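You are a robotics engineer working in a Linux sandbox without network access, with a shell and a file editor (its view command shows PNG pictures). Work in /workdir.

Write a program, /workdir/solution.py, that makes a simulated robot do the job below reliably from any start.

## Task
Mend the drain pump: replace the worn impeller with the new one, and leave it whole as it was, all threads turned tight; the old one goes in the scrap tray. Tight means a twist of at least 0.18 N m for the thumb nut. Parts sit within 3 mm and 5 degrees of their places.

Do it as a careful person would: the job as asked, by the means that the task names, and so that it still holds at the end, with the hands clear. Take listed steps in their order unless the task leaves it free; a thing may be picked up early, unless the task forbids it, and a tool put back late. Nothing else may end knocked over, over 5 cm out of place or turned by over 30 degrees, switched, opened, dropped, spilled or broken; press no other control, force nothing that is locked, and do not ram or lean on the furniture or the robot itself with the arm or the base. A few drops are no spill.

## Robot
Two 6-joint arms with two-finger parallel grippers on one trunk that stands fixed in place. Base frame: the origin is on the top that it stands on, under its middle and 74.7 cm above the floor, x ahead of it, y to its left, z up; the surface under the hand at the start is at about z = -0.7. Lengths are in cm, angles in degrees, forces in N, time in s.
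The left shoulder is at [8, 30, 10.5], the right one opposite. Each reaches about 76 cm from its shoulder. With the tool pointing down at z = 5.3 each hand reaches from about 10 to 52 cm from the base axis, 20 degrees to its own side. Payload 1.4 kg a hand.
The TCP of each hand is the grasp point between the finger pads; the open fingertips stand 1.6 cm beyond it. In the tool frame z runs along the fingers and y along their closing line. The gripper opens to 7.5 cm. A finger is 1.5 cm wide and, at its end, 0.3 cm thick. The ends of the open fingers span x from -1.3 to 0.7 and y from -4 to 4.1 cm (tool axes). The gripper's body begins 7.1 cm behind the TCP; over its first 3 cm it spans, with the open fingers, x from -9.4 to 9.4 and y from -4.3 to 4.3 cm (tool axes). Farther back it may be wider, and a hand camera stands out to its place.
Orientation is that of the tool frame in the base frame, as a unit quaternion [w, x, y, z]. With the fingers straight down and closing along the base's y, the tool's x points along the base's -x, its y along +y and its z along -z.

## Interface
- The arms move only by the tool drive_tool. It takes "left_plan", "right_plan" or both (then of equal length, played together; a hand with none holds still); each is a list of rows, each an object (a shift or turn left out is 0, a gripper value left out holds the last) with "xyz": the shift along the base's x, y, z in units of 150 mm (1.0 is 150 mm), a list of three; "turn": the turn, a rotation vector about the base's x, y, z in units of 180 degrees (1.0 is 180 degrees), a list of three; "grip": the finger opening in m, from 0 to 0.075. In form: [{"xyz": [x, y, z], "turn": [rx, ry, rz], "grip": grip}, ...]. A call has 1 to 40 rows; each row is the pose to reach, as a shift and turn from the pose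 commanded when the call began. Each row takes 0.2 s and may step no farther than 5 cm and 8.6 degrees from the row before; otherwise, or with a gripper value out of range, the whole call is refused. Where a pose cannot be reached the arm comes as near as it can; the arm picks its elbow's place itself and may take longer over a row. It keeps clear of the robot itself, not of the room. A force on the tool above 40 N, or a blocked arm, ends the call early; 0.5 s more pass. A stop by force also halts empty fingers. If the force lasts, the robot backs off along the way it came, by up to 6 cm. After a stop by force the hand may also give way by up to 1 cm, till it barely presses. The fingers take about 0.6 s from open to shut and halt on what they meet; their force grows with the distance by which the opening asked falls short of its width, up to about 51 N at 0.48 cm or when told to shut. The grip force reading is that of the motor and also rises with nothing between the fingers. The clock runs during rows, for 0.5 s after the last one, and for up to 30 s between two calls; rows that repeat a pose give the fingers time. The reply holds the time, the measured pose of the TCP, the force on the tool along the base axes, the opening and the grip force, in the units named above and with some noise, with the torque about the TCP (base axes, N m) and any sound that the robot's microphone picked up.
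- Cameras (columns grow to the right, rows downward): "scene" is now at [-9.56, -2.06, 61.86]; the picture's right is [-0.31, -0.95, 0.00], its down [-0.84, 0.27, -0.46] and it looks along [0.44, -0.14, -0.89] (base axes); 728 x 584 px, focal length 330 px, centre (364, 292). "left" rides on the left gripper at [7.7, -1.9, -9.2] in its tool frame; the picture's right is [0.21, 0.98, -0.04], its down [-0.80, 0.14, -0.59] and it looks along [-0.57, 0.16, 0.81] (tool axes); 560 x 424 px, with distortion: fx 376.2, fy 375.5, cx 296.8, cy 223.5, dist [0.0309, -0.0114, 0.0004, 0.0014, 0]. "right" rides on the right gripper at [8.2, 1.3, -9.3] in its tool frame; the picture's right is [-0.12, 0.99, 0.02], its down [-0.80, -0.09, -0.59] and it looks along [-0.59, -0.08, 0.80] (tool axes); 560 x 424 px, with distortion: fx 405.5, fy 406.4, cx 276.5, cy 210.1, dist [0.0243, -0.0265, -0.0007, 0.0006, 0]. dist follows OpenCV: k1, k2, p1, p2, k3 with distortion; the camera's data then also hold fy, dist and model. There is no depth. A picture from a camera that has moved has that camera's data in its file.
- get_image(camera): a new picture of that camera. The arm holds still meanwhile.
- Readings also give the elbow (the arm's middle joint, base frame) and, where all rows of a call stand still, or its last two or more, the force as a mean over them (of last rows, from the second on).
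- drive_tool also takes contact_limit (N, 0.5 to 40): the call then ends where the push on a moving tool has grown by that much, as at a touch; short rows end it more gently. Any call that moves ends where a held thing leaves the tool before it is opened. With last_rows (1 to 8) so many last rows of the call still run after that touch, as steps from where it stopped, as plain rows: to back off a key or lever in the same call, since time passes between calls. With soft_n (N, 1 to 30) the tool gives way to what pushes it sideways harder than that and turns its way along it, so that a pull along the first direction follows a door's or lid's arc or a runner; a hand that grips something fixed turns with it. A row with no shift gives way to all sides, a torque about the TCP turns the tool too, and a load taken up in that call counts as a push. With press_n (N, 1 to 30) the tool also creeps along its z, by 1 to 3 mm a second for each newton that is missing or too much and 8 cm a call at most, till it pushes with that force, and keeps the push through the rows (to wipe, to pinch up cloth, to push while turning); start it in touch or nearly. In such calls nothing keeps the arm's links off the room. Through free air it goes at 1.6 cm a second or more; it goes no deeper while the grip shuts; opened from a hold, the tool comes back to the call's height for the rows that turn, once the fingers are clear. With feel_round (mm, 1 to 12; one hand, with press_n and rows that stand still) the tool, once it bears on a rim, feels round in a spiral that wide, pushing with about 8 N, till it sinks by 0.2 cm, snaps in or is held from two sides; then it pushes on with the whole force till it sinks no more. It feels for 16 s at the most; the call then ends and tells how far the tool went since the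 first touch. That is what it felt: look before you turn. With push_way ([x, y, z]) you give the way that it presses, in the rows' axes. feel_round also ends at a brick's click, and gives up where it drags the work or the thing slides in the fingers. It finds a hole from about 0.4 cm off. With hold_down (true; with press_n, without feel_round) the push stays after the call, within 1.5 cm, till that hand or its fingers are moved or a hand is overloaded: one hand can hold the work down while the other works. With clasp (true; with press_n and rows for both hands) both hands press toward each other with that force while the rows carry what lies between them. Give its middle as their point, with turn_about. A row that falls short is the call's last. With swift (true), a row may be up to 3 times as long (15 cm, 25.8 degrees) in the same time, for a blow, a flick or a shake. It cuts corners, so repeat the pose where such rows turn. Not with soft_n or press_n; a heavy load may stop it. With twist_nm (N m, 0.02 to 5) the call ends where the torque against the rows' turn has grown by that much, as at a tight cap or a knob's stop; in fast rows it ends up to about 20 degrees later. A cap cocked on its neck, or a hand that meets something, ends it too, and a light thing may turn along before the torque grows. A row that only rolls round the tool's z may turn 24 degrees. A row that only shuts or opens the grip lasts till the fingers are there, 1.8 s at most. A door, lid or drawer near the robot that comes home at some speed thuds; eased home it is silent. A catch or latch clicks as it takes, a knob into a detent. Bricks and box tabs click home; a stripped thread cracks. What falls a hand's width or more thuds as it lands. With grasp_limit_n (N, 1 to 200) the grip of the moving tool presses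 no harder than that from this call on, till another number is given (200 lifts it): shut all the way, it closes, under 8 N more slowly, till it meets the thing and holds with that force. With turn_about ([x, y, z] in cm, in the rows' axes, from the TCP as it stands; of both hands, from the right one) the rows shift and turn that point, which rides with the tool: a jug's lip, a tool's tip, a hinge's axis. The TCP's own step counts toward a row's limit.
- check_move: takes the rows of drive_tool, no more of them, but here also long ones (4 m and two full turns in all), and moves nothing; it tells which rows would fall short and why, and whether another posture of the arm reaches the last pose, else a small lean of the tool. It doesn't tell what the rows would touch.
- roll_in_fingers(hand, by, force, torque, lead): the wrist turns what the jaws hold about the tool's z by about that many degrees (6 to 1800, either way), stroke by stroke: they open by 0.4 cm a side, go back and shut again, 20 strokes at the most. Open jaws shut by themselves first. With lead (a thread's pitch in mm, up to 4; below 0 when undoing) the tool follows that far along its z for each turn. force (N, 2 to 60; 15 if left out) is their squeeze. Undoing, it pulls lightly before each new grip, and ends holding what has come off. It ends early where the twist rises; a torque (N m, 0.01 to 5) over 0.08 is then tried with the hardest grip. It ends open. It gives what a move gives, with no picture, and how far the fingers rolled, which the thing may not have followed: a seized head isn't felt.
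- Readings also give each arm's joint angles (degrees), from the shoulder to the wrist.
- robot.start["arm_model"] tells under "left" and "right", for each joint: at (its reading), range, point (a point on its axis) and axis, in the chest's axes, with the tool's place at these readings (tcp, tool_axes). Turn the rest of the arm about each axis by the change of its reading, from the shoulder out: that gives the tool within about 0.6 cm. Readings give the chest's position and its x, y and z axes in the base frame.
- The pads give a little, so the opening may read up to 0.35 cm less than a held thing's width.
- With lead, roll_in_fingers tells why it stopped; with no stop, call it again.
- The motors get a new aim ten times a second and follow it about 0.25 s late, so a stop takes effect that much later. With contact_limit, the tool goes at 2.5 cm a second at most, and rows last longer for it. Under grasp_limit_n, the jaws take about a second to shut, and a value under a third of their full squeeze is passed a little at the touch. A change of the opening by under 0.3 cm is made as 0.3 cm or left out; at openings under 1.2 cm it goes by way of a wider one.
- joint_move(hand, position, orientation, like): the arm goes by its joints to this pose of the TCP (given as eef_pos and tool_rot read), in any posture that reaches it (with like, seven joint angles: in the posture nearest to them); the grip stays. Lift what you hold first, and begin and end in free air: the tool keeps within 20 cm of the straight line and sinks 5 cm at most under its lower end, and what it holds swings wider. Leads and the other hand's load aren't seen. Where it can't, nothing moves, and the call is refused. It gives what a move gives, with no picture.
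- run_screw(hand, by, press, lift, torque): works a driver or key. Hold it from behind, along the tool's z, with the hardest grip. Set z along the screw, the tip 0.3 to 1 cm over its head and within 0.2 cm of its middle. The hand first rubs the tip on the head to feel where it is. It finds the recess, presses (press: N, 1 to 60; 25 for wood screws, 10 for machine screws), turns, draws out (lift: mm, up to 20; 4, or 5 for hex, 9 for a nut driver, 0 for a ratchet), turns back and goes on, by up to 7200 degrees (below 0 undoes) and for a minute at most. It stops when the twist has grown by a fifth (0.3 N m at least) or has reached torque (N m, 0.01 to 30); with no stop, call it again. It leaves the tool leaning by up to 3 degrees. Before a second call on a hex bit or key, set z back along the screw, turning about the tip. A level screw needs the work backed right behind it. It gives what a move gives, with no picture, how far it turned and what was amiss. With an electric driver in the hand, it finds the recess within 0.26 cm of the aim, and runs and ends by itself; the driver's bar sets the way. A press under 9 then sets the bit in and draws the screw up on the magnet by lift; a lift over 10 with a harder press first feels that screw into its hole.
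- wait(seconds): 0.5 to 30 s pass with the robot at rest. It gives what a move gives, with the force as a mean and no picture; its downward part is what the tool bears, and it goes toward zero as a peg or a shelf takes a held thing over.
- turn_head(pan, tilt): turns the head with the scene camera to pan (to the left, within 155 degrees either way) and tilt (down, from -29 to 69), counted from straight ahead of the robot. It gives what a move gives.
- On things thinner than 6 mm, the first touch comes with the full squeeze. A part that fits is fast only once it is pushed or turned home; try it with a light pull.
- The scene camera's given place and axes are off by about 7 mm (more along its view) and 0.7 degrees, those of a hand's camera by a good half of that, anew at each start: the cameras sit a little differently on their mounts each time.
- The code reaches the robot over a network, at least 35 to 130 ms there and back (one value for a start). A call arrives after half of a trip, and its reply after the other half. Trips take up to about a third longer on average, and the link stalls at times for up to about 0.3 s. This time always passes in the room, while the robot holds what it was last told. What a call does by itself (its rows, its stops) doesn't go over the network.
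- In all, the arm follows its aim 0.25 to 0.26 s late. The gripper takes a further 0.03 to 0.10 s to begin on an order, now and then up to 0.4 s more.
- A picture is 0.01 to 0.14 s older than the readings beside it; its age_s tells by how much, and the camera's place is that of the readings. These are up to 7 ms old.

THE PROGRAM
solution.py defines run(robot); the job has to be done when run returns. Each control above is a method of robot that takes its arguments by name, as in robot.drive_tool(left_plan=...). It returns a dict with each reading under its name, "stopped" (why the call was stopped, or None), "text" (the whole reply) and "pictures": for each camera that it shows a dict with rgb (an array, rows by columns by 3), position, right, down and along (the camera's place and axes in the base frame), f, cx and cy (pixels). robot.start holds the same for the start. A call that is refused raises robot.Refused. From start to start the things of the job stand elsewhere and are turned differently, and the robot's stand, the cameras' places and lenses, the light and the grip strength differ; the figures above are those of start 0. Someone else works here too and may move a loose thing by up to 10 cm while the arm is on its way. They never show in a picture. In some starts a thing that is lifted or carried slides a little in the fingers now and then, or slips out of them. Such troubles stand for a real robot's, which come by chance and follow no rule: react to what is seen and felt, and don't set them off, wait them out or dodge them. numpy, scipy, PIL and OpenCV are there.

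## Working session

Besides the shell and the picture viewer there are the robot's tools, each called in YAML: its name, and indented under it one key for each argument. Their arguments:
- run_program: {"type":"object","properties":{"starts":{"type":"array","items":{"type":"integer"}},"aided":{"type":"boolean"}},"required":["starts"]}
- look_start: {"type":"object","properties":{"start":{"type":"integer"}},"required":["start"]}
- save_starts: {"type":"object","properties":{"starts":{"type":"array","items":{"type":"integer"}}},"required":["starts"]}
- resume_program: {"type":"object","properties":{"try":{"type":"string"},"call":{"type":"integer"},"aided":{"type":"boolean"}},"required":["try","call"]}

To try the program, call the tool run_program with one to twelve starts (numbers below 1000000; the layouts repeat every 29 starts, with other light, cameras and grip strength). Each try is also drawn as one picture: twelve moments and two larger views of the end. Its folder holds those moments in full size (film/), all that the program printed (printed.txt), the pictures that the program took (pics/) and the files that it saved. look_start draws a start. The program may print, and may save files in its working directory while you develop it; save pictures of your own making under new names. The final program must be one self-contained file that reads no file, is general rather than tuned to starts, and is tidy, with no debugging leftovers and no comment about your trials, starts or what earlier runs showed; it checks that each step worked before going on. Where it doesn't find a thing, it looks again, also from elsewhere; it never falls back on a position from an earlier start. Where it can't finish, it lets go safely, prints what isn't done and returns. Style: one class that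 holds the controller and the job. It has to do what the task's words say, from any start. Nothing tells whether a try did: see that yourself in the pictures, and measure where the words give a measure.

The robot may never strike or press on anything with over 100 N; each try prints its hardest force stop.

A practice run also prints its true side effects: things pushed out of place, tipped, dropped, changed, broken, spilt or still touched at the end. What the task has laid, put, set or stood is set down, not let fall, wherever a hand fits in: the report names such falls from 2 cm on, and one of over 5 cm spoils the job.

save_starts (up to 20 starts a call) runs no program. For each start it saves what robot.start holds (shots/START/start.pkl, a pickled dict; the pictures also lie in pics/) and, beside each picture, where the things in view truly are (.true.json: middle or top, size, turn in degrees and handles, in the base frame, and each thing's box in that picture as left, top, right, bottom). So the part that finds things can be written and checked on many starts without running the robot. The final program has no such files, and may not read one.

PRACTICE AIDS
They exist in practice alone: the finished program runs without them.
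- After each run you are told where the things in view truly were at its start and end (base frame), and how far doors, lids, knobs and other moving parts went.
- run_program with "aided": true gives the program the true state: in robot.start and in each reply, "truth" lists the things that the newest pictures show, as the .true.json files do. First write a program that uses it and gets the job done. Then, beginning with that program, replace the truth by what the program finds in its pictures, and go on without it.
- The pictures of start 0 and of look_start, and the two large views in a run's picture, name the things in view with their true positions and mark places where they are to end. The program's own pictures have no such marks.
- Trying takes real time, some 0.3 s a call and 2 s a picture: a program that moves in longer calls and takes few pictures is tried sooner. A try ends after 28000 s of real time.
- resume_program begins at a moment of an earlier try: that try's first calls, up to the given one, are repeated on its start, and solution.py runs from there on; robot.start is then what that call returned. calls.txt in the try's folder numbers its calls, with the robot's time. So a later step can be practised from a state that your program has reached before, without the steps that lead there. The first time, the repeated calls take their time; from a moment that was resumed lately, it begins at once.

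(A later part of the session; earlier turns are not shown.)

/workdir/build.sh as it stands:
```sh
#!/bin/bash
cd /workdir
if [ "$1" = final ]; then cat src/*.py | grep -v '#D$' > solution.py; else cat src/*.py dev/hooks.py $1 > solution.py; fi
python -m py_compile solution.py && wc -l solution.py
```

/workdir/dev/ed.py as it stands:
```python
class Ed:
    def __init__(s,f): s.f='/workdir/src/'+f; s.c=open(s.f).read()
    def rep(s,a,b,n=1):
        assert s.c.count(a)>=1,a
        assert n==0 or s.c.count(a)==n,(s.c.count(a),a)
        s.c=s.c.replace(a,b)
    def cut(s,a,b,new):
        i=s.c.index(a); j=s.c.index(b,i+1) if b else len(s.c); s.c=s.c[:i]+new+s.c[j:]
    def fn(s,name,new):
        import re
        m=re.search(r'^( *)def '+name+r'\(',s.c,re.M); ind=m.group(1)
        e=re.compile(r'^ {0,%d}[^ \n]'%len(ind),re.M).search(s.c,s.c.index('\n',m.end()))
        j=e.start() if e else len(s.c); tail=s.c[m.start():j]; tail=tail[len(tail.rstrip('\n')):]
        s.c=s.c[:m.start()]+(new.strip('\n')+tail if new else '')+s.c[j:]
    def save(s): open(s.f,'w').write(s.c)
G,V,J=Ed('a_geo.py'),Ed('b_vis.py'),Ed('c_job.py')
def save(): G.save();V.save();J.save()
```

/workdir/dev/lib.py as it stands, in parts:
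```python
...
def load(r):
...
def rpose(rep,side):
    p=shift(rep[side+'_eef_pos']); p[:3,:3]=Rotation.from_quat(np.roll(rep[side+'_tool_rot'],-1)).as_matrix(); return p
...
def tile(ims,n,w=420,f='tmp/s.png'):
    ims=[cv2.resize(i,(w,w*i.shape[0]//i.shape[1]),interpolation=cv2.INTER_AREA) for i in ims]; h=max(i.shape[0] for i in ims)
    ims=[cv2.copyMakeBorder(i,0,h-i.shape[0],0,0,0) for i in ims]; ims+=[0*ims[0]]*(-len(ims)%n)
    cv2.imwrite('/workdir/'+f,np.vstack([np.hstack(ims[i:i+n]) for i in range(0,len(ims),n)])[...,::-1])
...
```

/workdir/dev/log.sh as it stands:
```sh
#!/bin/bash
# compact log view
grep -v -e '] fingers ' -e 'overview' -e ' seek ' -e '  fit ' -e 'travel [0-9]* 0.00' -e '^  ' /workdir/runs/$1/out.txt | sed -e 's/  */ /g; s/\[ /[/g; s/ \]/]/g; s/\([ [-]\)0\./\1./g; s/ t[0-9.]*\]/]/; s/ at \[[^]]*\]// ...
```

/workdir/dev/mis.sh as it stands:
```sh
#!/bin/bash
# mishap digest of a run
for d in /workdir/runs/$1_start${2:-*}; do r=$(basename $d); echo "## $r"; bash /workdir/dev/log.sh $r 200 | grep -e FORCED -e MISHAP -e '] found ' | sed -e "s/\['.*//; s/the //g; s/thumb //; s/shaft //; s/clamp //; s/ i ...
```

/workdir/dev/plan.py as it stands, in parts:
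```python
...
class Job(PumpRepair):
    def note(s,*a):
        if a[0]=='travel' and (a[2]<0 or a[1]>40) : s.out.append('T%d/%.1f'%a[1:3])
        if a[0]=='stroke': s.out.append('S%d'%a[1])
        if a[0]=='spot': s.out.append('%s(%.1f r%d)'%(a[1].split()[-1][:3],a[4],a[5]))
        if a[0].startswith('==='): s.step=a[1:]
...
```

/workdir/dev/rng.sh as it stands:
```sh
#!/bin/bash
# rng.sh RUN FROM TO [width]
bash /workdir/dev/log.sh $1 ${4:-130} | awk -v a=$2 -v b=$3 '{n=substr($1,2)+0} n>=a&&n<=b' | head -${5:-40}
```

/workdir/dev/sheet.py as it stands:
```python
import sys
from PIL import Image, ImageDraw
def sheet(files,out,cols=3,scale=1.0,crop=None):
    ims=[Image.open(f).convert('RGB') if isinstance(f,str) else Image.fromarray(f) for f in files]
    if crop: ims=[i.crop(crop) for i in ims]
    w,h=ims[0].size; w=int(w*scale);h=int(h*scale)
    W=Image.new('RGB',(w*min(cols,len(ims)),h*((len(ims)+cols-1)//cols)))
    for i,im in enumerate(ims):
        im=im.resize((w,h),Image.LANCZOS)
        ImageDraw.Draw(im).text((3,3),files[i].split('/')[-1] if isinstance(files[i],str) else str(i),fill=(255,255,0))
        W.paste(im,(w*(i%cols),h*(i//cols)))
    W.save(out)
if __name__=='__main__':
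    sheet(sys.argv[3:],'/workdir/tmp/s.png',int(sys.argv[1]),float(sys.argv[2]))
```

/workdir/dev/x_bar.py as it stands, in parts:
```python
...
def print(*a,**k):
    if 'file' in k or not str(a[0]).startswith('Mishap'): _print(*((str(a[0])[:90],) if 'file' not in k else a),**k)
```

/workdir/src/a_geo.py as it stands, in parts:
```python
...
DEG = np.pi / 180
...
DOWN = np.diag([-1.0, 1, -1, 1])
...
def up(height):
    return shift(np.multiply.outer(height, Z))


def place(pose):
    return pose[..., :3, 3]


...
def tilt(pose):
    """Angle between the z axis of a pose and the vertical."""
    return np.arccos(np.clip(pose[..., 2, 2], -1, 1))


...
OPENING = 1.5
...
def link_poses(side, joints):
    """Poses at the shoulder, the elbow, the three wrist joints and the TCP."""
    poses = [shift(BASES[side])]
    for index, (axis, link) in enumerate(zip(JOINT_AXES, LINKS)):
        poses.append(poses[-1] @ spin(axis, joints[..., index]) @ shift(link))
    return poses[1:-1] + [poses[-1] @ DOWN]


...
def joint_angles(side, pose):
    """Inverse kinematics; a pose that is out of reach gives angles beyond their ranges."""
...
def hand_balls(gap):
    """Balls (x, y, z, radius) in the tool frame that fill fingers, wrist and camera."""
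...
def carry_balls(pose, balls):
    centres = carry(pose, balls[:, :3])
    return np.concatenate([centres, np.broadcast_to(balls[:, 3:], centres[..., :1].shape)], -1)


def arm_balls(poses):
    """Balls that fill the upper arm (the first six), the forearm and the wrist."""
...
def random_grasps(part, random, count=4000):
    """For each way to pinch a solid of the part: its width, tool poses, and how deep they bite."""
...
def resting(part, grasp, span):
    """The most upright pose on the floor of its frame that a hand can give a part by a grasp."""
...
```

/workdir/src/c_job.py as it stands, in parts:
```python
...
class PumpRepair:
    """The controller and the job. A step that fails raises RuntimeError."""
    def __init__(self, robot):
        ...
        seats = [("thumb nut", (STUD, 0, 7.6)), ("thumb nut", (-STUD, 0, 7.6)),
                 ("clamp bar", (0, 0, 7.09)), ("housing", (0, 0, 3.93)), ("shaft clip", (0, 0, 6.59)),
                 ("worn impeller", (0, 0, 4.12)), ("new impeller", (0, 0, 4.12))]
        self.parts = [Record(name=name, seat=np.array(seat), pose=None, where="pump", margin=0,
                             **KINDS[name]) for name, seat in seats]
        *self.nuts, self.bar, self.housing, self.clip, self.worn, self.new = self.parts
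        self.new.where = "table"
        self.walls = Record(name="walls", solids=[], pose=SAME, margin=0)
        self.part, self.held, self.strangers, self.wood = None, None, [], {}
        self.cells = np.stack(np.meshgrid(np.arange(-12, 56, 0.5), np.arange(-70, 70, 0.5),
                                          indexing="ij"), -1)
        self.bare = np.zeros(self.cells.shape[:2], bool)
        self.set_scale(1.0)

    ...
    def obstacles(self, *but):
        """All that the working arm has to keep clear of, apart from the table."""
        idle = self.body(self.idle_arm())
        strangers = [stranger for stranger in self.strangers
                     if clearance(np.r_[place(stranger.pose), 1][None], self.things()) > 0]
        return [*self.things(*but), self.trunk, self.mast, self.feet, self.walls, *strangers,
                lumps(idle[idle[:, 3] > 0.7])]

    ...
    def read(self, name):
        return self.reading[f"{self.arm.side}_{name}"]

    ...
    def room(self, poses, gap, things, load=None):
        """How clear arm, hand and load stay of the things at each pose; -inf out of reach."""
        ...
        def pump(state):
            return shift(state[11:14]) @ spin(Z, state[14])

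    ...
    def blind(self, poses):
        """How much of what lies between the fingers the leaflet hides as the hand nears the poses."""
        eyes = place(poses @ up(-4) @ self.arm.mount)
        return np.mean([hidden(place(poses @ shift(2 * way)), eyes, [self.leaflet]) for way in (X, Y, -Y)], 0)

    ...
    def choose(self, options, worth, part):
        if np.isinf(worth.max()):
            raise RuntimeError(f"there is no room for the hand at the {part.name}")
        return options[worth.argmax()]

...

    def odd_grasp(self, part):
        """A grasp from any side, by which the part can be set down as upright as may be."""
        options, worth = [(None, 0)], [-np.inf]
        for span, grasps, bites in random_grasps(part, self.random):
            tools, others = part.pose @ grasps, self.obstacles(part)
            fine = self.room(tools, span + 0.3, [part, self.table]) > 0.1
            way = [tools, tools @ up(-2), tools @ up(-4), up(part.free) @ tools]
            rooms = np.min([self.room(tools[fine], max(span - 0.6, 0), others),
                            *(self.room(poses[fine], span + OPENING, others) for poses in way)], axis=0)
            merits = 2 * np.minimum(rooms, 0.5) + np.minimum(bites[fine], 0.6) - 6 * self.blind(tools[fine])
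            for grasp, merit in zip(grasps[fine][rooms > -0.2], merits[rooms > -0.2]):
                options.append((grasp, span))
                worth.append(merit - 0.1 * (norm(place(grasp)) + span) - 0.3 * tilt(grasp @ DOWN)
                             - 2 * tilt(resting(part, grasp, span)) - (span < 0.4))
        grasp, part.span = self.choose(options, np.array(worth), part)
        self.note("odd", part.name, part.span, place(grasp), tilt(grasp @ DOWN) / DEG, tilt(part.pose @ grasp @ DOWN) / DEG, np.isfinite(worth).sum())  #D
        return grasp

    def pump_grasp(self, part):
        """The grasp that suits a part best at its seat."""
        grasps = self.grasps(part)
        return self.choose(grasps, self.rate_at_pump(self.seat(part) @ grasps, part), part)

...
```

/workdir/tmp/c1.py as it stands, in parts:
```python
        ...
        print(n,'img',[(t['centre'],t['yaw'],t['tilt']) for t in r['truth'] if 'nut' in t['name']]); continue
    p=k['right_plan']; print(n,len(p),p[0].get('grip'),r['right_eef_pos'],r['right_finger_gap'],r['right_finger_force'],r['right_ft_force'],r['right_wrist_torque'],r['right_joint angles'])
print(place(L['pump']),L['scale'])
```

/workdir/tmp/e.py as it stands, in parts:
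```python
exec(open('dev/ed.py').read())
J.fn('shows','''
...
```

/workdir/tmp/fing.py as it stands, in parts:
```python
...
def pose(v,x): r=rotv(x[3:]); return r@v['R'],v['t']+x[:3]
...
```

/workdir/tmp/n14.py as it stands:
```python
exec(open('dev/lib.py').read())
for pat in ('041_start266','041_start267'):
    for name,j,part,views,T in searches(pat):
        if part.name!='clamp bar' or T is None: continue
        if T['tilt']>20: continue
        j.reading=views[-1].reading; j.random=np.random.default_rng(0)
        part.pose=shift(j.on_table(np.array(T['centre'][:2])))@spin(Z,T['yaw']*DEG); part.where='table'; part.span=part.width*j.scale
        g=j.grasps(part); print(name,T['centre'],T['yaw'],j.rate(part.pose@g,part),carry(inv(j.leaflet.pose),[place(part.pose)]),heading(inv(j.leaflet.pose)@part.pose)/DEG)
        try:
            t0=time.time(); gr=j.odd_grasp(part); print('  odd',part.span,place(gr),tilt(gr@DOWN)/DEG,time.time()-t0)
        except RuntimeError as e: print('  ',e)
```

```bash
cd /workdir && export OMP_NUM_THREADS=1 && bash dev/rng.sh 041_start263 385 397 260 14; python - <<'E'
exec(open('dev/lib.py').read())
import re
for r in sorted(glob.glob('runs/0[34]*/log.pkl'))+sorted(glob.glob('runs/029*/log.pkl')):
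    r=r.split('/')[1]; t=open(f'runs/{r}/out.txt').read()
    ns=[int(l[1:].split()[0]) for l in t.split('\n') if 'body' in l]
    if not ns: continue
    L=load(r)
    for n in ns[:3]:
        rep=L['read'][n]; side='left' if 'left_plan' in L['rec'][n-1][1] else 'right'; p=rpose(rep,side); q=joint_angles(side,p)
        hand=carry_balls(p,hand_balls(5)); limbs=arm_balls(link_poses(side,q)); d=lambda a,b:(norm((a[:,None]-b)[...,:3],axis=-1)-a[:,None,3]-b[:,3]).min()
        print(r,n,(q/DEG).round(),'hand-upper %.1f wrist-upper %.1f hand-fore %.1f'%(d(hand[:11],limbs[:6]),d(limbs[10:],limbs[:6]),d(hand[:3],limbs[6:11])))
E
```

```text
[385] inspect clamp bar [13.5 -61. .66] 2.02 4
[385] fallen clamp bar 4 658.76 .82 .75 err [.96 . .15] yaw 110.2/110.0 tilt 178.9/180
[385] found clamp bar fallen err [.96 . .15] yaw 110.2/110.0 tilt 178.9/180
[385] odd clamp bar 4.32 [2.8 . -.18] 136.38 43.76 323
[386] !! drive_tool ["right hand out of reach, approached as far as the arm can: row 19 (row 19: the arm would meet the robot's body; short by .7 cm and .0 degrees)"]
[387] follow clamp bar 1.06 [-.02 -.21 .03] err [.93 -.21 .18] yaw 110.1/110.0 tilt 179.3/180
[388] !! drive_tool ["right hand out of reach, approached as far as the arm can: row 1 (row 1: the arm would meet the robot's body; short by .7 cm and .0 degrees)"]
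[389] !! drive_tool ["right hand out of reach, approached as far as the arm can: row 1 (row 1: the arm would meet the robot's body; short by .9 cm and .0 degrees)"]
[390] !! drive_tool ["right hand out of reach, approached as far as the arm can: row 1 (row 1: the arm would meet the robot's body; short by .7 cm and .0 degrees)"]
[391] !! drive_tool ["right hand out of reach, approached as far as the arm can: row 1 (row 1: the arm would meet the robot's body; short by .6 cm and .0 degrees)"]
[392] !! drive_tool ["right hand out of reach, approached as far as the arm can: row 1 (row 1: the arm would meet the robot's body; short by .6 cm and .0 degrees)"]
[393] !! drive_tool ["right hand out of reach, approached as far as the arm can: row 1 (row 1: the arm would meet the robot's body; short by .7 cm and .0 degrees)"]
[394] follow clamp bar 1.06 [.06 -.02 -.01] err [.99 -.23 .17] yaw 110.2/110.0 tilt 179.4/180
[395] MISHAP the fingers didn't close on the clamp bar ['take', 'close_on'] [11.17 -52.67 5.32]
030_start154 15 [ 94. -40.  44. -15.  -9. -64.] hand-upper 4.6 wrist-upper 11.4 hand-fore 7.7
031_start176 413 [120. -38.  49. -21. -18. -72.] hand-upper 3.5 wrist-upper 10.0 hand-fore 8.3
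031_start176 460 [118. -30.  54. -26. -12. 110.] hand-upper 2.6 wrist-upper 8.3 hand-fore 6.2
031_start176 460 [118. -30.  54. -26. -12. 110.] hand-upper 2.6 wrist-upper 8.3 hand-fore 6.2
031_start182 15 [ 60. -48.  41.  -9.  -1. -30.] hand-upper 1.8 wrist-upper 11.8 hand-fore 7.2
035_start254 560 [ 11. -51.  44. -17.  23.  39.] hand-upper 0.9 wrist-upper 11.8 hand-fore 8.0
035_start254 561 [ 11. -51.  44. -17.  23.  39.] hand-upper 0.9 wrist-upper 11.8 hand-fore 8.0
035_start254 562 [ 11. -51.  44. -17.  23.  39.] hand-upper 0.9 wrist-upper 11.8 hand-fore 8.0
036_start247 438 [  5. -49.  43.  -5. -25.  21.] hand-upper 2.1 wrist-upper 10.9 hand-fore 6.2
036_start247 471 [-22. -65.  40.  -6.  -7.  52.] hand-upper 5.5 wrist-upper 11.8 hand-fore 6.8
036_start247 473 [-24. -68.  48. -10.  -5.  54.] hand-upper 2.6 wrist-upper 9.8 hand-fore 6.8
037_start204 78 [109. -35.  67. -35. -61.  67.] hand-upper 2.5 wrist-upper 3.4 hand-fore 1.5
037_start204 79 [109. -35.  67. -35. -61.  67.] hand-upper 2.5 wrist-upper 3.4 hand-fore 1.5
037_start204 80 [109. -35.  67. -35. -61.  67.] hand-upper 2.5 wrist-upper 3.4 hand-fore 1.5
037_start249 356 [ 88.   5.  37. -52. -15.  84.] hand-upper 17.7 wrist-upper 14.8 hand-fore 5.9
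037_start249 357 [ 88.   5.  37. -52. -15.  84.] hand-upper 17.7 wrist-upper 14.7 hand-fore 5.9
037_start249 358 [ 88.   5.  37. -52. -15.  84.] hand-upper 17.7 wrist-upper 14.7 hand-fore 5.9
037_start253 282 [-73. -21.  60. -65.  -2.  -2.] hand-upper 2.1 wrist-upper 9.1 hand-fore 7.2
041_start263 364 [-143.  -39.   47.  -12.   12.   95.] hand-upper 3.8 wrist-upper 10.1 hand-fore 8.0
041_start263 367 [-142.  -39.   47.  -12.   12.   94.] hand-upper 3.7 wrist-upper 10.1 hand-fore 8.0
041_start263 373 [-67. -35.  62. -61.  -2.   5.] hand-upper -0.1 wrist-upper 8.3 hand-fore 7.2
029_start137 150 [ 74.  44. -30. -21.  29. -21.] hand-upper 16.3 wrist-upper 23.2 hand-fore 6.1
029_start137 150 [ 74.  44. -30. -21.  29. -21.] hand-upper 16.3 wrist-upper 23.2 hand-fore 6.1
029_start137 166 [ 81.  37. -19. -35.  12. -28.] hand-upper 19.7 wrist-upper 22.1 hand-fore 6.7
```

```bash
cd /workdir && export OMP_NUM_THREADS=1 && python - <<'E'
exec(open('dev/ed.py').read())
J.fn('odd_grasp','''
    def odd_grasp(self, part):
        """A grasp from any side, unlike those tried, by which the part can be set down nearly upright."""
        options, worth, others = [(None, 0)], [-np.inf], self.obstacles(part)
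        for span, grasps, bites in random_grasps(part, self.random):
            fine = self.room(part.pose @ grasps, span + 0.3, [part, self.table]) > 0.1
            tools = part.pose @ grasps[fine]
            way = [tools, tools @ up(-2), tools @ up(-4), up(part.free) @ tools]
            rooms = np.min([self.room(tools, max(span - 0.6, 0), others),
                            *(self.room(poses, span + OPENING, others) for poses in way)], axis=0)
            merits = 2 * np.minimum(rooms, 0.5) + np.minimum(bites[fine], 0.6) - 6 * self.blind(tools)
            for tried in self.tried:
                merits -= norm((tools - tried) * (1, 1, 1, 0.1), axis=(1, 2)) < 0.6
            for grasp, merit in zip(grasps[fine][rooms > -0.2], merits[rooms > -0.2]):
                options.append((grasp, span))
                worth.append(merit - 0.1 * (norm(place(grasp)) + span) - 0.3 * tilt(grasp @ DOWN)
                             - 2 * tilt(resting(part, grasp, span)) - (span < 0.4))
        grasp, part.span = self.choose(options, np.array(worth), part)
        self.tried.append(part.pose @ grasp)
        self.note("odd", part.name, part.span, place(grasp), tilt(grasp @ DOWN) / DEG, tilt(part.pose @ grasp @ DOWN) / DEG, np.isfinite(worth).sum())  #D
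        return grasp
''')
J.rep("self.part, self.held, self.strangers, self.wood = None, None, [], {}","self.part, self.held, self.strangers, self.tried, self.wood = None, None, [], [], {}")
save()
E
sed -i 's/j.reading=views\[-1\].reading; j.random/j.tried=[SAME]; j.reading=views[-1].reading; j.random/' tmp/n14.py; python tmp/n14.py
bash build.sh dev/x_bar.py
```

```text
041/266@152 [27.4, -10.2, 0.0] -45.0 [-inf -inf] [[-13.84  -1.89   0.05]] -7.916480538243886
  odd 0.19995162850867257 [ 1.78 -1.83  2.1 ] 1.875988026782389 0.27832627296447754
041/267@173 [17.7, -49.4, -0.1] -4.0 [3.65 3.21] [[ 33.68 -31.58  -0.1 ]] 59.91780187392019
  odd 3.89132595717165 [-0.66  0.    1.65] 1.8000784810172554 0.26946425437927246
041/267@349 [31.3, -10.4, -0.1] 114.0 [-inf -inf] [[ 4.63 -2.22 -0.1 ]] 177.9178018739202
  odd 0.2002888360308935 [-1.08  1.84  2.15] 2.965521098898063 0.26970863342285156
1876 solution.py
```

```bash
cd /workdir && cat dev/x_bar.py > dev/x_bar2.py && cat >> dev/x_bar2.py <<'E'
_rf=PumpRepair.reach_for; _rg=random_grasps; _F=Record(done=False,on=False)
def random_grasps(part,random): return [g for g in _rg(part,random) if g[0]<.4 or not _F.on]
def _r(self,part):
    _F.on=part is self.bar and not _F.done and part.where=='table' and int(self.pump.pose[0,3]*1e3)%2==0
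    if _F.on: _F.done=True; part.where='fallen'; part.last_seen=part.pose; self.note('FORCED pinch')
    return _rf(self,part)
PumpRepair.reach_for=_r
E
bash build.sh dev/x_bar2.py
```

```text
1883 solution.py
```

run_program:
  starts: [260,263,266,267,268,269,270,271,272,273,274,275]
  aided: true

```text
start 260: the program ran to its end; ended at 995 s after 600 calls; force stops 0; side effects: none; picture: runs/042_start260/film.png
truly, at the start (base frame, cm): new impeller middle [10.6, 12.7, 0.8], turned 33.0 degrees; pump housing middle [13.5, -6.4, 8.3], turned -82.0 degrees; clamp bar middle [15.0, -6.2, 9.0], turned -82.0 degrees; thumb nut middle [14.3, -1.3, 9.8], turned -157.0 degrees; thumb nut middle [15.7, -11.2, 9.9], turned 32.0 degrees; scrap top [24.4, -30.8, 0.1], turned -70.0 degrees; dust filter middle [41.4, -30.6, 0.5], turned -50.0 degrees; scrap tray middle [24.4, -30.8, 1.2], turned -70.0 degrees; leaflet middle [39.9, 0.7, 12.4], turned -91.0 degrees; trim sleeve middle [-0.9, -40.1, 2.6], turned -123.0 degrees
truly, at the end (base frame, cm): pump housing middle [13.5, -6.4, 8.3], turned -82.0 degrees; clamp bar middle [14.9, -6.1, 9.0], turned 98.0 degrees; thumb nut middle [14.3, -1.3, 9.7], turned 25.0 degrees; thumb nut middle [15.7, -11.2, 9.7], turned -94.0 degrees; worn impeller middle [23.5, -29.1, 1.2], turned -161.0 degrees; scrap top [24.2, -31.0, 0.1], turned -71.0 degrees; scrap tray middle [24.2, -31.0, 1.2], turned -71.0 degrees; dust filter middle [41.4, -30.6, 0.5], turned -50.0 degrees; leaflet middle [40.1, 1.0, 12.4], turned -90.0 degrees; trim sleeve middle [-0.9, -40.1, 2.6], turned -123.0 degrees
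The pump is mended.

start 263: the program ran to its end; ended at 933 s after 520 calls; force stops 0; side effects: none; picture: runs/042_start263/film.png
truly, at the start (base frame, cm): new impeller middle [0.8, 9.5, 1.3], turned -104.0 degrees; pump housing middle [12.9, -8.8, 9.2], turned -86.0 degrees; clamp bar middle [14.5, -8.7, 10.0], turned -86.0 degrees; thumb nut middle [14.2, -3.3, 10.9], turned -38.0 degrees; thumb nut middle [14.9, -14.1, 10.9], turned 92.0 degrees; scrap top [21.8, -36.3, 0.4], turned -90.0 degrees; dust filter middle [36.4, -38.4, 0.9], turned -103.0 degrees; scrap tray middle [21.8, -36.3, 1.5], turned -90.0 degrees; leaflet middle [39.0, -3.5, 12.8], turned -101.0 degrees; trim sleeve middle [-0.2, -42.0, 2.9], turned -100.0 degrees
truly, at the end (base frame, cm): pump housing middle [12.9, -8.8, 9.2], turned -86.0 degrees; clamp bar middle [14.5, -8.7, 10.0], turned -86.0 degrees; thumb nut middle [14.2, -3.3, 10.8], turned 80.0 degrees; thumb nut middle [14.9, -14.1, 10.8], turned 56.0 degrees; worn impeller middle [22.1, -38.7, 1.7], turned 149.0 degrees; scrap top [21.6, -36.4, 0.4], turned -90.0 degrees; scrap tray middle [21.6, -36.4, 1.5], turned -90.0 degrees; dust filter middle [36.4, -38.4, 0.9], turned -103.0 degrees; trim sleeve middle [-0.2, -42.0, 2.9], turned -100.0 degrees; leaflet middle [39.0, -3.5, 12.8], turned -101.0 degrees
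The pump is mended.

start 266: the program ran to its end; ended at 812 s after 522 calls; force stops 0; side effects: none; picture: runs/042_start266/film.png
truly, at the start (base frame, cm): new impeller middle [30.3, -21.8, 0.5], turned -130.0 degrees; pump housing middle [27.7, -35.7, 7.9], turned -49.0 degrees; clamp bar middle [28.8, -34.7, 8.6], turned -49.0 degrees; thumb nut middle [25.6, -31.0, 9.3], turned -49.0 degrees; scrap top [39.5, -45.2, -0.2], turned 38.0 degrees; scrap tray middle [39.5, -45.2, 0.9], turned 38.0 degrees; leaflet middle [47.1, -9.8, 12.8], turned -37.0 degrees; dust filter middle [72.9, -42.1, 0.2], turned 8.0 degrees; trim sleeve middle [42.1, -67.3, 2.3], turned -2.0 degrees
truly, at the end (base frame, cm): pump housing middle [27.7, -35.7, 7.9], turned -50.0 degrees; clamp bar middle [28.8, -34.8, 8.6], turned -49.0 degrees; shaft clip middle [28.8, -34.7, 8.1], turned -63.0 degrees; thumb nut middle [25.6, -31.0, 9.3], turned -131.0 degrees; thumb nut middle [32.1, -38.4, 9.3], turned 85.0 degrees; worn impeller middle [41.0, -43.9, 0.9], turned -66.0 degrees; scrap top [39.5, -45.2, -0.2], turned 38.0 degrees; scrap tray middle [39.5, -45.2, 0.9], turned 38.0 degrees; leaflet middle [47.1, -9.8, 12.8], turned -37.0 degrees
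The pump is mended.

start 267: the program ran to its end; ended at 831 s after 519 calls; force stops 0; side effects: none; picture: runs/042_start267/film.png
truly, at the start (base frame, cm): new impeller middle [9.0, -11.3, 0.4], turned -160.0 degrees; pump housing middle [19.2, -11.0, 7.7], turned -79.0 degrees; clamp bar middle [20.6, -10.8, 8.4], turned -79.0 degrees; thumb nut middle [19.8, -6.0, 9.3], turned 51.0 degrees; thumb nut middle [21.5, -15.6, 9.3], turned -35.0 degrees; scrap top [30.9, -37.9, -0.3], turned -76.0 degrees; scrap tray middle [30.9, -37.9, 0.8], turned -76.0 degrees; dust filter middle [51.5, -35.5, 0.1], turned -58.0 degrees; leaflet middle [38.8, -1.2, 11.7], turned -64.0 degrees; trim sleeve middle [12.4, -44.6, 2.2], turned -100.0 degrees
truly, at the end (base frame, cm): pump housing middle [19.2, -11.1, 7.7], turned -79.0 degrees; clamp bar middle [20.6, -10.9, 8.4], turned -80.0 degrees; thumb nut middle [19.7, -6.0, 9.2], turned -33.0 degrees; thumb nut middle [21.5, -15.6, 9.2], turned -154.0 degrees; worn impeller middle [31.4, -39.9, 0.8], turned -150.0 degrees; scrap top [30.9, -37.9, -0.3], turned -76.0 degrees; scrap tray middle [30.9, -37.9, 0.8], turned -76.0 degrees; leaflet middle [38.9, -1.2, 11.7], turned -64.0 degrees; dust filter middle [51.5, -35.5, 0.1], turned -58.0 degrees
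The pump is mended.

start 268: the program ran to its end; ended at 835 s after 511 calls; force stops 0; side effects: none; picture: runs/042_start268/film.png
truly, at the start (base frame, cm): new impeller middle [26.9, 20.0, 0.4], turned 129.0 degrees; pump housing middle [15.6, 10.1, 7.7], turned -98.0 degrees; clamp bar middle [17.0, 9.9, 8.4], turned -98.0 degrees; thumb nut middle [17.7, 14.8, 9.3], turned -179.0 degrees; thumb nut middle [16.4, 5.1, 9.2], turned -98.0 degrees; scrap top [19.0, -15.2, -0.4], turned -92.0 degrees; dust filter middle [35.3, -27.9, 0.1], turned -50.0 degrees; leaflet middle [46.5, 15.9, 13.3], turned -96.0 degrees; scrap tray middle [19.0, -15.2, 0.7], turned -92.0 degrees
truly, at the end (base frame, cm): pump housing middle [15.5, 10.2, 7.7], turned -98.0 degrees; clamp bar middle [17.0, 10.0, 8.4], turned -98.0 degrees; shaft clip middle [17.0, 9.9, 7.9], turned -98.0 degrees; thumb nut middle [17.7, 14.8, 9.2], turned 30.0 degrees; thumb nut middle [16.4, 5.1, 9.2], turned 31.0 degrees; worn impeller middle [19.4, -13.7, 0.8], turned -121.0 degrees; scrap top [19.0, -15.2, -0.4], turned -92.0 degrees; dust filter middle [35.3, -27.9, 0.1], turned -50.0 degrees; leaflet middle [46.5, 15.9, 13.3], turned -96.0 degrees; scrap tray middle [19.0, -15.2, 0.7], turned -92.0 degrees; trim sleeve middle [-6.4, -21.6, 2.1], turned -132.0 degrees
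The pump is mended.

start 269: the program ran to its end; ended at 867 s after 510 calls; force stops 0; side effects: none; picture: runs/042_start269/film.png
truly, at the start (base frame, cm): new impeller middle [8.7, 0.0, 0.3], turned -6.0 degrees; pump housing middle [16.6, -14.8, 8.2], turned -89.0 degrees; clamp bar middle [18.2, -14.7, 9.0], turned -89.0 degrees; thumb nut middle [18.2, -9.4, 9.8], turned -6.0 degrees; thumb nut middle [18.3, -20.1, 9.8], turned 32.0 degrees; scrap top [25.1, -41.6, -0.5], turned -103.0 degrees; scrap tray middle [25.1, -41.6, 0.6], turned -103.0 degrees; dust filter middle [43.1, -49.6, 0.0], turned -22.0 degrees; leaflet middle [38.1, -9.4, 13.3], turned -88.0 degrees; trim sleeve middle [-1.5, -49.7, 2.0], turned -119.0 degrees
truly, at the end (base frame, cm): pump housing middle [16.6, -14.8, 8.2], turned -90.0 degrees; clamp bar middle [18.2, -14.8, 9.0], turned -90.0 degrees; thumb nut middle [18.2, -9.4, 9.8], turned 105.0 degrees; thumb nut middle [18.3, -20.1, 9.8], turned 80.0 degrees; worn impeller middle [24.9, -41.6, 0.7], turned -162.0 degrees; scrap top [24.9, -41.7, -0.5], turned -102.0 degrees; scrap tray middle [24.9, -41.7, 0.6], turned -102.0 degrees; leaflet middle [38.1, -9.4, 13.3], turned -88.0 degrees; dust filter middle [43.1, -49.6, 0.0], turned -22.0 degrees; trim sleeve middle [-1.5, -49.7, 2.0], turned -119.0 degrees
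The pump is mended.

start 270: the program ran to its end; ended at 886 s after 515 calls; force stops 0; side effects: none; picture: runs/042_start270/film.png
truly, at the start (base frame, cm): new impeller middle [11.1, 1.5, 0.9], turned 67.0 degrees; pump housing middle [13.4, -13.6, 8.9], turned -96.0 degrees; clamp bar middle [15.0, -13.8, 9.7], turned -96.0 degrees; thumb nut middle [15.7, -8.4, 10.6], turned -129.0 degrees; thumb nut middle [14.4, -19.2, 10.6], turned -147.0 degrees; dust filter middle [39.2, -49.8, 0.5], turned -65.0 degrees; leaflet middle [43.2, -7.2, 12.3], turned -114.0 degrees; scrap tray middle [17.7, -42.2, 1.2], turned -93.0 degrees
truly, at the end (base frame, cm): pump housing middle [13.4, -13.6, 8.9], turned -97.0 degrees; clamp bar middle [15.0, -13.7, 9.7], turned -97.0 degrees; thumb nut middle [15.7, -8.4, 10.5], turned -132.0 degrees; thumb nut middle [14.4, -19.2, 10.5], turned 11.0 degrees; worn impeller middle [17.6, -42.2, 1.3], turned 131.0 degrees; scrap tray middle [17.7, -42.2, 1.2], turned -93.0 degrees; dust filter middle [39.2, -49.8, 0.5], turned -65.0 degrees; leaflet middle [43.8, -7.2, 12.3], turned -113.0 degrees; trim sleeve middle [-8.1, -42.9, 2.6], turned -66.0 degrees
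The pump is mended.

start 271: the program ran to its end; ended at 804 s after 507 calls; force stops 0; side effects: none; picture: runs/042_start271/film.png
truly, at the start (base frame, cm): new impeller middle [30.7, -15.9, 0.8], turned -102.0 degrees; pump housing middle [21.4, -34.2, 8.4], turned -84.0 degrees; clamp bar middle [22.9, -34.1, 9.1], turned -84.0 degrees; thumb nut middle [22.4, -29.0, 9.9], turned -84.0 degrees; thumb nut middle [23.5, -39.1, 9.9], turned -152.0 degrees; scrap top [31.5, -58.4, 0.0], turned -90.0 degrees; trim sleeve middle [10.6, -64.3, 2.5], turned -101.0 degrees; scrap tray middle [31.5, -58.4, 1.1], turned -90.0 degrees; dust filter middle [54.8, -66.5, 0.5], turned -57.0 degrees
truly, at the end (base frame, cm): pump housing middle [21.4, -34.2, 8.4], turned -84.0 degrees; clamp bar middle [22.8, -34.0, 9.1], turned -84.0 degrees; shaft clip middle [22.9, -34.1, 8.6], turned -85.0 degrees; thumb nut middle [22.4, -29.0, 9.9], turned -40.0 degrees; thumb nut middle [23.5, -39.1, 9.9], turned 14.0 degrees; worn impeller middle [31.5, -56.6, 1.2], turned -105.0 degrees; scrap top [31.5, -58.4, 0.0], turned -90.0 degrees; leaflet middle [51.4, -26.8, 13.4], turned -72.0 degrees; scrap tray middle [31.5, -58.4, 1.1], turned -90.0 degrees
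The pump is mended.

start 272: the program ran to its end; ended at 1102 s after 631 calls; force stops 0; side effects: none; picture: runs/042_start272/film.png
truly, at the start (base frame, cm): new impeller middle [36.9, 15.4, 0.7], turned -58.0 degrees; pump housing middle [19.7, 12.0, 8.3], turned -101.0 degrees; clamp bar middle [21.2, 11.7, 9.0], turned -101.0 degrees; thumb nut middle [22.2, 16.8, 9.9], turned 11.0 degrees; thumb nut middle [20.3, 6.7, 9.8], turned -101.0 degrees; scrap top [22.5, -14.0, -0.1], turned -97.0 degrees; dust filter middle [35.1, -28.3, 0.3], turned -71.0 degrees; leaflet middle [52.8, 7.8, 13.6], turned -100.0 degrees; scrap tray middle [22.5, -14.0, 1.0], turned -97.0 degrees; trim sleeve middle [2.6, -16.6, 2.4], turned -101.0 degrees
truly, at the end (base frame, cm): pump housing middle [19.7, 12.0, 8.3], turned -101.0 degrees; clamp bar middle [21.1, 11.7, 9.0], turned -101.0 degrees; thumb nut middle [22.2, 16.8, 9.8], turned -39.0 degrees; thumb nut middle [20.3, 6.7, 9.8], turned -48.0 degrees; worn impeller middle [22.6, -12.3, 1.1], turned -128.0 degrees; scrap top [22.5, -14.0, -0.1], turned -97.0 degrees; dust filter middle [35.1, -28.3, 0.3], turned -71.0 degrees; scrap tray middle [22.5, -14.0, 1.0], turned -97.0 degrees; trim sleeve middle [2.6, -16.6, 2.4], turned -101.0 degrees; leaflet middle [52.8, 7.8, 13.6], turned -100.0 degrees
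The pump is mended.

start 273: the program ran to its end; ended at 831 s after 510 calls; force stops 0; side effects: none; picture: runs/042_start273/film.png
truly, at the start (base frame, cm): new impeller middle [11.8, -19.3, 0.7], turned 136.0 degrees; pump housing middle [20.1, -12.6, 8.0], turned -76.0 degrees; clamp bar middle [21.6, -12.3, 8.7], turned -76.0 degrees; thumb nut middle [20.4, -7.6, 9.4], turned 58.0 degrees; thumb nut middle [22.8, -16.9, 9.4], turned -76.0 degrees; scrap top [33.5, -35.7, 0.0], turned -75.0 degrees; scrap tray middle [33.5, -35.7, 1.1], turned -75.0 degrees; dust filter middle [55.1, -35.7, 0.4], turned -60.0 degrees; leaflet middle [41.6, -0.5, 12.4], turned -71.0 degrees; trim sleeve middle [14.2, -46.3, 2.5], turned -49.0 degrees
truly, at the end (base frame, cm): pump housing middle [20.2, -12.6, 8.0], turned -76.0 degrees; clamp bar middle [21.6, -12.3, 8.7], turned -77.0 degrees; thumb nut middle [20.4, -7.6, 9.4], turned -159.0 degrees; thumb nut middle [22.8, -16.9, 9.4], turned -75.0 degrees; worn impeller middle [33.9, -37.7, 1.1], turned -88.0 degrees; scrap top [33.5, -35.7, 0.0], turned -75.0 degrees; scrap tray middle [33.5, -35.7, 1.1], turned -75.0 degrees; leaflet middle [41.6, -0.5, 12.4], turned -71.0 degrees; dust filter middle [55.1, -35.7, 0.4], turned -60.0 degrees
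The pump is mended.

start 274: the program ran to its end; ended at 682 s after 440 calls; force stops 0; side effects: none; picture: runs/042_start274/film.png
truly, at the start (base frame, cm): new impeller middle [15.1, -22.6, 0.7], turned 55.0 degrees; pump housing middle [18.5, -9.5, 7.9], turned -80.0 degrees; clamp bar middle [19.9, -9.2, 8.6], turned -80.0 degrees; thumb nut middle [19.1, -4.5, 9.3], turned -80.0 degrees; thumb nut middle [20.7, -14.0, 9.3], turned -80.0 degrees; scrap top [30.6, -35.8, 0.0], turned -72.0 degrees; dust filter middle [45.5, -32.2, 0.4], turned -100.0 degrees; scrap tray middle [30.6, -35.8, 1.1], turned -72.0 degrees; leaflet middle [44.4, 1.5, 12.7], turned -61.0 degrees; trim sleeve middle [5.8, -46.1, 2.5], turned -38.0 degrees
truly, at the end (base frame, cm): pump housing middle [18.5, -9.4, 7.9], turned -80.0 degrees; clamp bar middle [19.8, -9.2, 8.6], turned -81.0 degrees; thumb nut middle [19.1, -4.5, 9.3], turned 45.0 degrees; thumb nut middle [20.7, -14.0, 9.3], turned -119.0 degrees; worn impeller middle [30.2, -34.2, 1.1], turned -147.0 degrees; scrap top [30.6, -35.8, 0.0], turned -72.0 degrees; scrap tray middle [30.6, -35.8, 1.1], turned -72.0 degrees; dust filter middle [45.5, -32.2, 0.4], turned -100.0 degrees; leaflet middle [44.4, 1.5, 12.7], turned -61.0 degrees; trim sleeve middle [5.8, -46.1, 2.5], turned -38.0 degrees
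The pump is mended.

start 275: the program ran to its end; ended at 756 s after 455 calls; force stops 0; side effects: none; picture: runs/042_start275/film.png
truly, at the start (base frame, cm): new impeller middle [13.8, 6.3, 0.5], turned 113.0 degrees; pump housing middle [17.6, 17.2, 8.5], turned -93.0 degrees; clamp bar middle [19.2, 17.1, 9.3], turned -93.0 degrees; thumb nut middle [19.5, 22.5, 10.2], turned 79.0 degrees; thumb nut middle [18.9, 11.7, 10.1], turned -93.0 degrees; scrap top [23.1, -12.2, -0.3], turned -84.0 degrees; leaflet middle [48.5, 24.0, 13.1], turned -110.0 degrees; dust filter middle [40.5, -18.8, 0.1], turned -64.0 degrees; scrap tray middle [23.1, -12.2, 0.8], turned -84.0 degrees; trim sleeve middle [-0.9, -14.5, 2.2], turned -83.0 degrees
truly, at the end (base frame, cm): pump housing middle [17.6, 17.2, 8.5], turned -94.0 degrees; clamp bar middle [19.1, 17.1, 9.3], turned -94.0 degrees; shaft clip middle [19.2, 17.1, 8.7], turned -94.0 degrees; thumb nut middle [19.5, 22.5, 10.1], turned -176.0 degrees; thumb nut middle [18.9, 11.7, 10.1], turned 53.0 degrees; worn impeller middle [23.0, -10.7, 0.9], turned -99.0 degrees; scrap top [23.1, -12.2, -0.3], turned -84.0 degrees; leaflet middle [48.5, 24.0, 13.1], turned -110.0 degrees; dust filter middle [40.5, -18.8, 0.1], turned -64.0 degrees; scrap tray middle [23.1, -12.2, 0.8], turned -84.0 degrees; trim sleeve middle [-0.9, -14.5, 2.2], turned -83.0 degrees
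The pump is mended.
```

```bash
cd /workdir; bash dev/mis.sh 042 '*' 620
```

```text
## 042_start260
[278] FORCED pinch;[310] FORCED bar travel [10.3 9.43 13.63];[325] found bar table err [.09 -.19 .19] tilt .5/0;[331] fingers didn't close on bar ;[347] found bar table err [13.17 -5.61 -13.38] tilt .0/15;[363] found bar table err [.1 -.28 .39] tilt .9/0;[486] fingers didn't close on nut ;[496] found nut table err [.15 -.24 -.02] tilt .0/44;[509] found nut fallen err [.06 -.21 .36] tilt 44.8/44;

## 042_start263
[25] found scrap tray table err [1.11 .25 -.2] tilt .1/0;[139] FORCED bar travel [43.53 -.56 10.25];[157] found bar table err [.84 -.06 -.] tilt 1.1/0;[157] FORCED pinch;[319] FORCED bar travel [29.15 11.05 17.26];[340] found bar fallen err [.74 .07 .03] tilt 8.0/8;

## 042_start266
[24] found scrap tray table err [-1.28 .03 .21] tilt .7/0;[288] FORCED pinch;[317] FORCED bar rise [-14.09 7.45 -.35];[335] found bar table err [-1.39 .35 .19] tilt .3/0;

## 042_start267
[24] found scrap tray table err [.51 -.31 .12] tilt .0/0;[137] FORCED bar travel [-1.36 .33 10.94];[152] found bar fallen err [-.19 .31 .21] tilt 9.9/10;[305] FORCED pinch;[316] FORCED bar travel [-11.93 4.93 13.16];[334] found bar fallen err [-.12 .24 .33] tilt 8.6/9;

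## 042_start268
[133] FORCED bar travel [-1.45 1.58 13.47];[151] found bar table err [-.13 .02 .39] tilt 2.1/0;[323] FORCED bar travel [-29.25 5.43 8.14];[341] found bar table err [-.28 .29 .46] tilt .5/0;

## 042_start269
[131] FORCED bar travel [22.62 5.99 13.95];[155] found bar fallen err [.35 -.13 .39] tilt 1.0/0;[240] found new table err [.01 -.45 .28] tilt .0/0;[328] FORCED bar travel [35.19 -5.2 13.4];[349] found bar table err [.41 -.21 .44] tilt .6/0;

## 042_start270
[22] found scrap tray table err [.21 -.1 .34] tilt .0/0;[138] FORCED bar travel [1.69 8.95 17.26];[156] found bar fallen err [.32 .1 .3] tilt 179.8/180;[175] bar doesn't lie as it was set down ;[195] found bar table err [.35 -.43 .53] tilt .9/0;[195] FORCED pinch;[351] FORCED bar travel [.03 -.02 11.57];

## 042_start271
[122] FORCED bar rise [-.13 -.12 9.3];[272] FORCED pinch;[283] FORCED bar travel [-9.31 7.19 13.];[301] found bar table err [-.04 -.14 .41] tilt .1/0;

## 042_start272
[136] FORCED bar travel [-9.36 5.19 13.51];[154] found bar fallen err [.08 -.16 .18] tilt 179.7/180;[172] bar doesn't lie as it was set down ;[191] found bar table err [.21 -.18 .28] tilt .4/0;[369] FORCED bar travel [-2.6 2.18 13.3];[396] found bar table err [.16 -.23 .16] tilt .7/0;[505] found nut table err [.11 .14 -.05] tilt .0/44;[526] found nut fallen err [.16 -.21 .19] tilt 44.5/44;

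## 042_start273
[21] found scrap tray table err [-.24 .34 .17] tilt .1/0;[134] FORCED bar travel [-.21 -.29 10.31];[152] found bar fallen err [-.15 .31 .27] tilt 54.9/55;[308] FORCED pinch;[319] FORCED bar travel [-14.71 -.31 2.73];[334] found bar table err [-.25 .37 .19] tilt .7/0;

## 042_start274
[24] found scrap tray table err [.5 -.33 .] tilt .0/0;

## 042_start275
[279] FORCED bar rise [-22.55 4.44 1.62];[297] found bar table err [.26 .16 .42] tilt .7/0;
```

```bash
cd /workdir && export OMP_NUM_THREADS=1 && bash dev/rng.sh 042_start260 325 366 170 40; python - <<'E'
exec(open('dev/lib.py').read())
L=load('042_start260')
print([(n,L['read'][n]['right_finger_gap'],L['read'][n]['right_finger_force']) for n in range(328,338)])
ims=[]
for n in [n for n in L['file'] if 326<=n<=353][:12]:
    im=cv2.imread(L['file'][n])[...,::-1].copy(); cv2.putText(im,str(n),(5,30),0,1,(255,0,255),2); ims.append(im)
tile(ims,4,350)
E
```

```text
[325] seated clamp bar .25 [-.02 .03 -.06] [.29 .05 .57] err [-10.6 8.34 8.92] yaw -82.7/-110.0 tilt .0/0
[325] inspect clamp bar [26. -11.5 .69] 4.53 4
[325] fallen clamp bar 4 574.65 .81 .73 err [.09 -.19 .19] yaw 70.3/-110.0 tilt .5/0
[325] found clamp bar table err [.09 -.19 .19] yaw -109.7/-110.0 tilt .5/0
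[327] follow clamp bar .91 [.03 -.08 .02] err [.11 -.27 .21] yaw -110.2/-110.0 tilt .1/0
[330] follow clamp bar .89 [-. .01 -.07] err [.11 -.26 .13] yaw -110.5/-110.0 tilt .2/0
[331] MISHAP the fingers didn't close on the clamp bar ['take', 'close_on'] [25.65 -14.72 1.91]
[336] follow clamp bar .33 [-.16 .84 .1] err [-.05 .58 -3.57] yaw -109.8/-110.0 tilt .0/0
[338] inspect clamp bar [26.5 -18. .69] 1.20 1
[341] inspect clamp bar [26.5 -17. .69] 1.51 2
[344] inspect clamp bar [33. -23.5 .69] 1.14 2
[347] found clamp bar table err [13.17 -5.61 -13.38] yaw -133.8/65.0 tilt .0/15
[347] odd clamp bar .20 [-1.85 1.87 2.13] 26.87 26.88 2
[349] follow clamp bar .15 [.24 -.32 -.12] err [12.11 -3.43 .11] yaw -139.1/98.0 tilt .0/0
[351] inspect clamp bar [33.5 -31.5 .69] .69 0
[354] seated clamp bar .21 [.07 .05 -.01] [-.57 .16 -.22] err [-17.9 22.04 8.92] yaw -82.7/98.0 tilt .0/0
[354] inspect clamp bar [33. -25.5 .69] 1.62 1
[357] inspect clamp bar [34. -32. .69] 3.13 2
[360] inspect clamp bar [33.5 -25.5 .69] 2.81 3
[363] inspect clamp bar [34.5 -31.5 .69] 4.13 4
[363] fallen clamp bar 4 616.78 .77 .71 err [.1 -.28 .39] yaw -82.3/98.0 tilt .9/0
[363] found clamp bar table err [.1 -.28 .39] yaw -82.3/98.0 tilt .9/0
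[363] odd clamp bar .20 [-1.87 -1.87 2.14] 12.26 11.90 31
[365] follow clamp bar .85 [-.08 .22 -.15] err [.01 -.06 .24] yaw -82.0/98.0 tilt .3/0
[(328, 5.51, 0.0), (329, 5.51, 0.2), (330, 5.51, 0.2), (331, 0.0, 42.1), (332, 2.35, 0.0), (333, 2.35, 0.1), (334, 2.35, 0.1), (335, 2.35, 0.1), (336, 2.35, 0.1), (337, 2.35, 0.1)]
```

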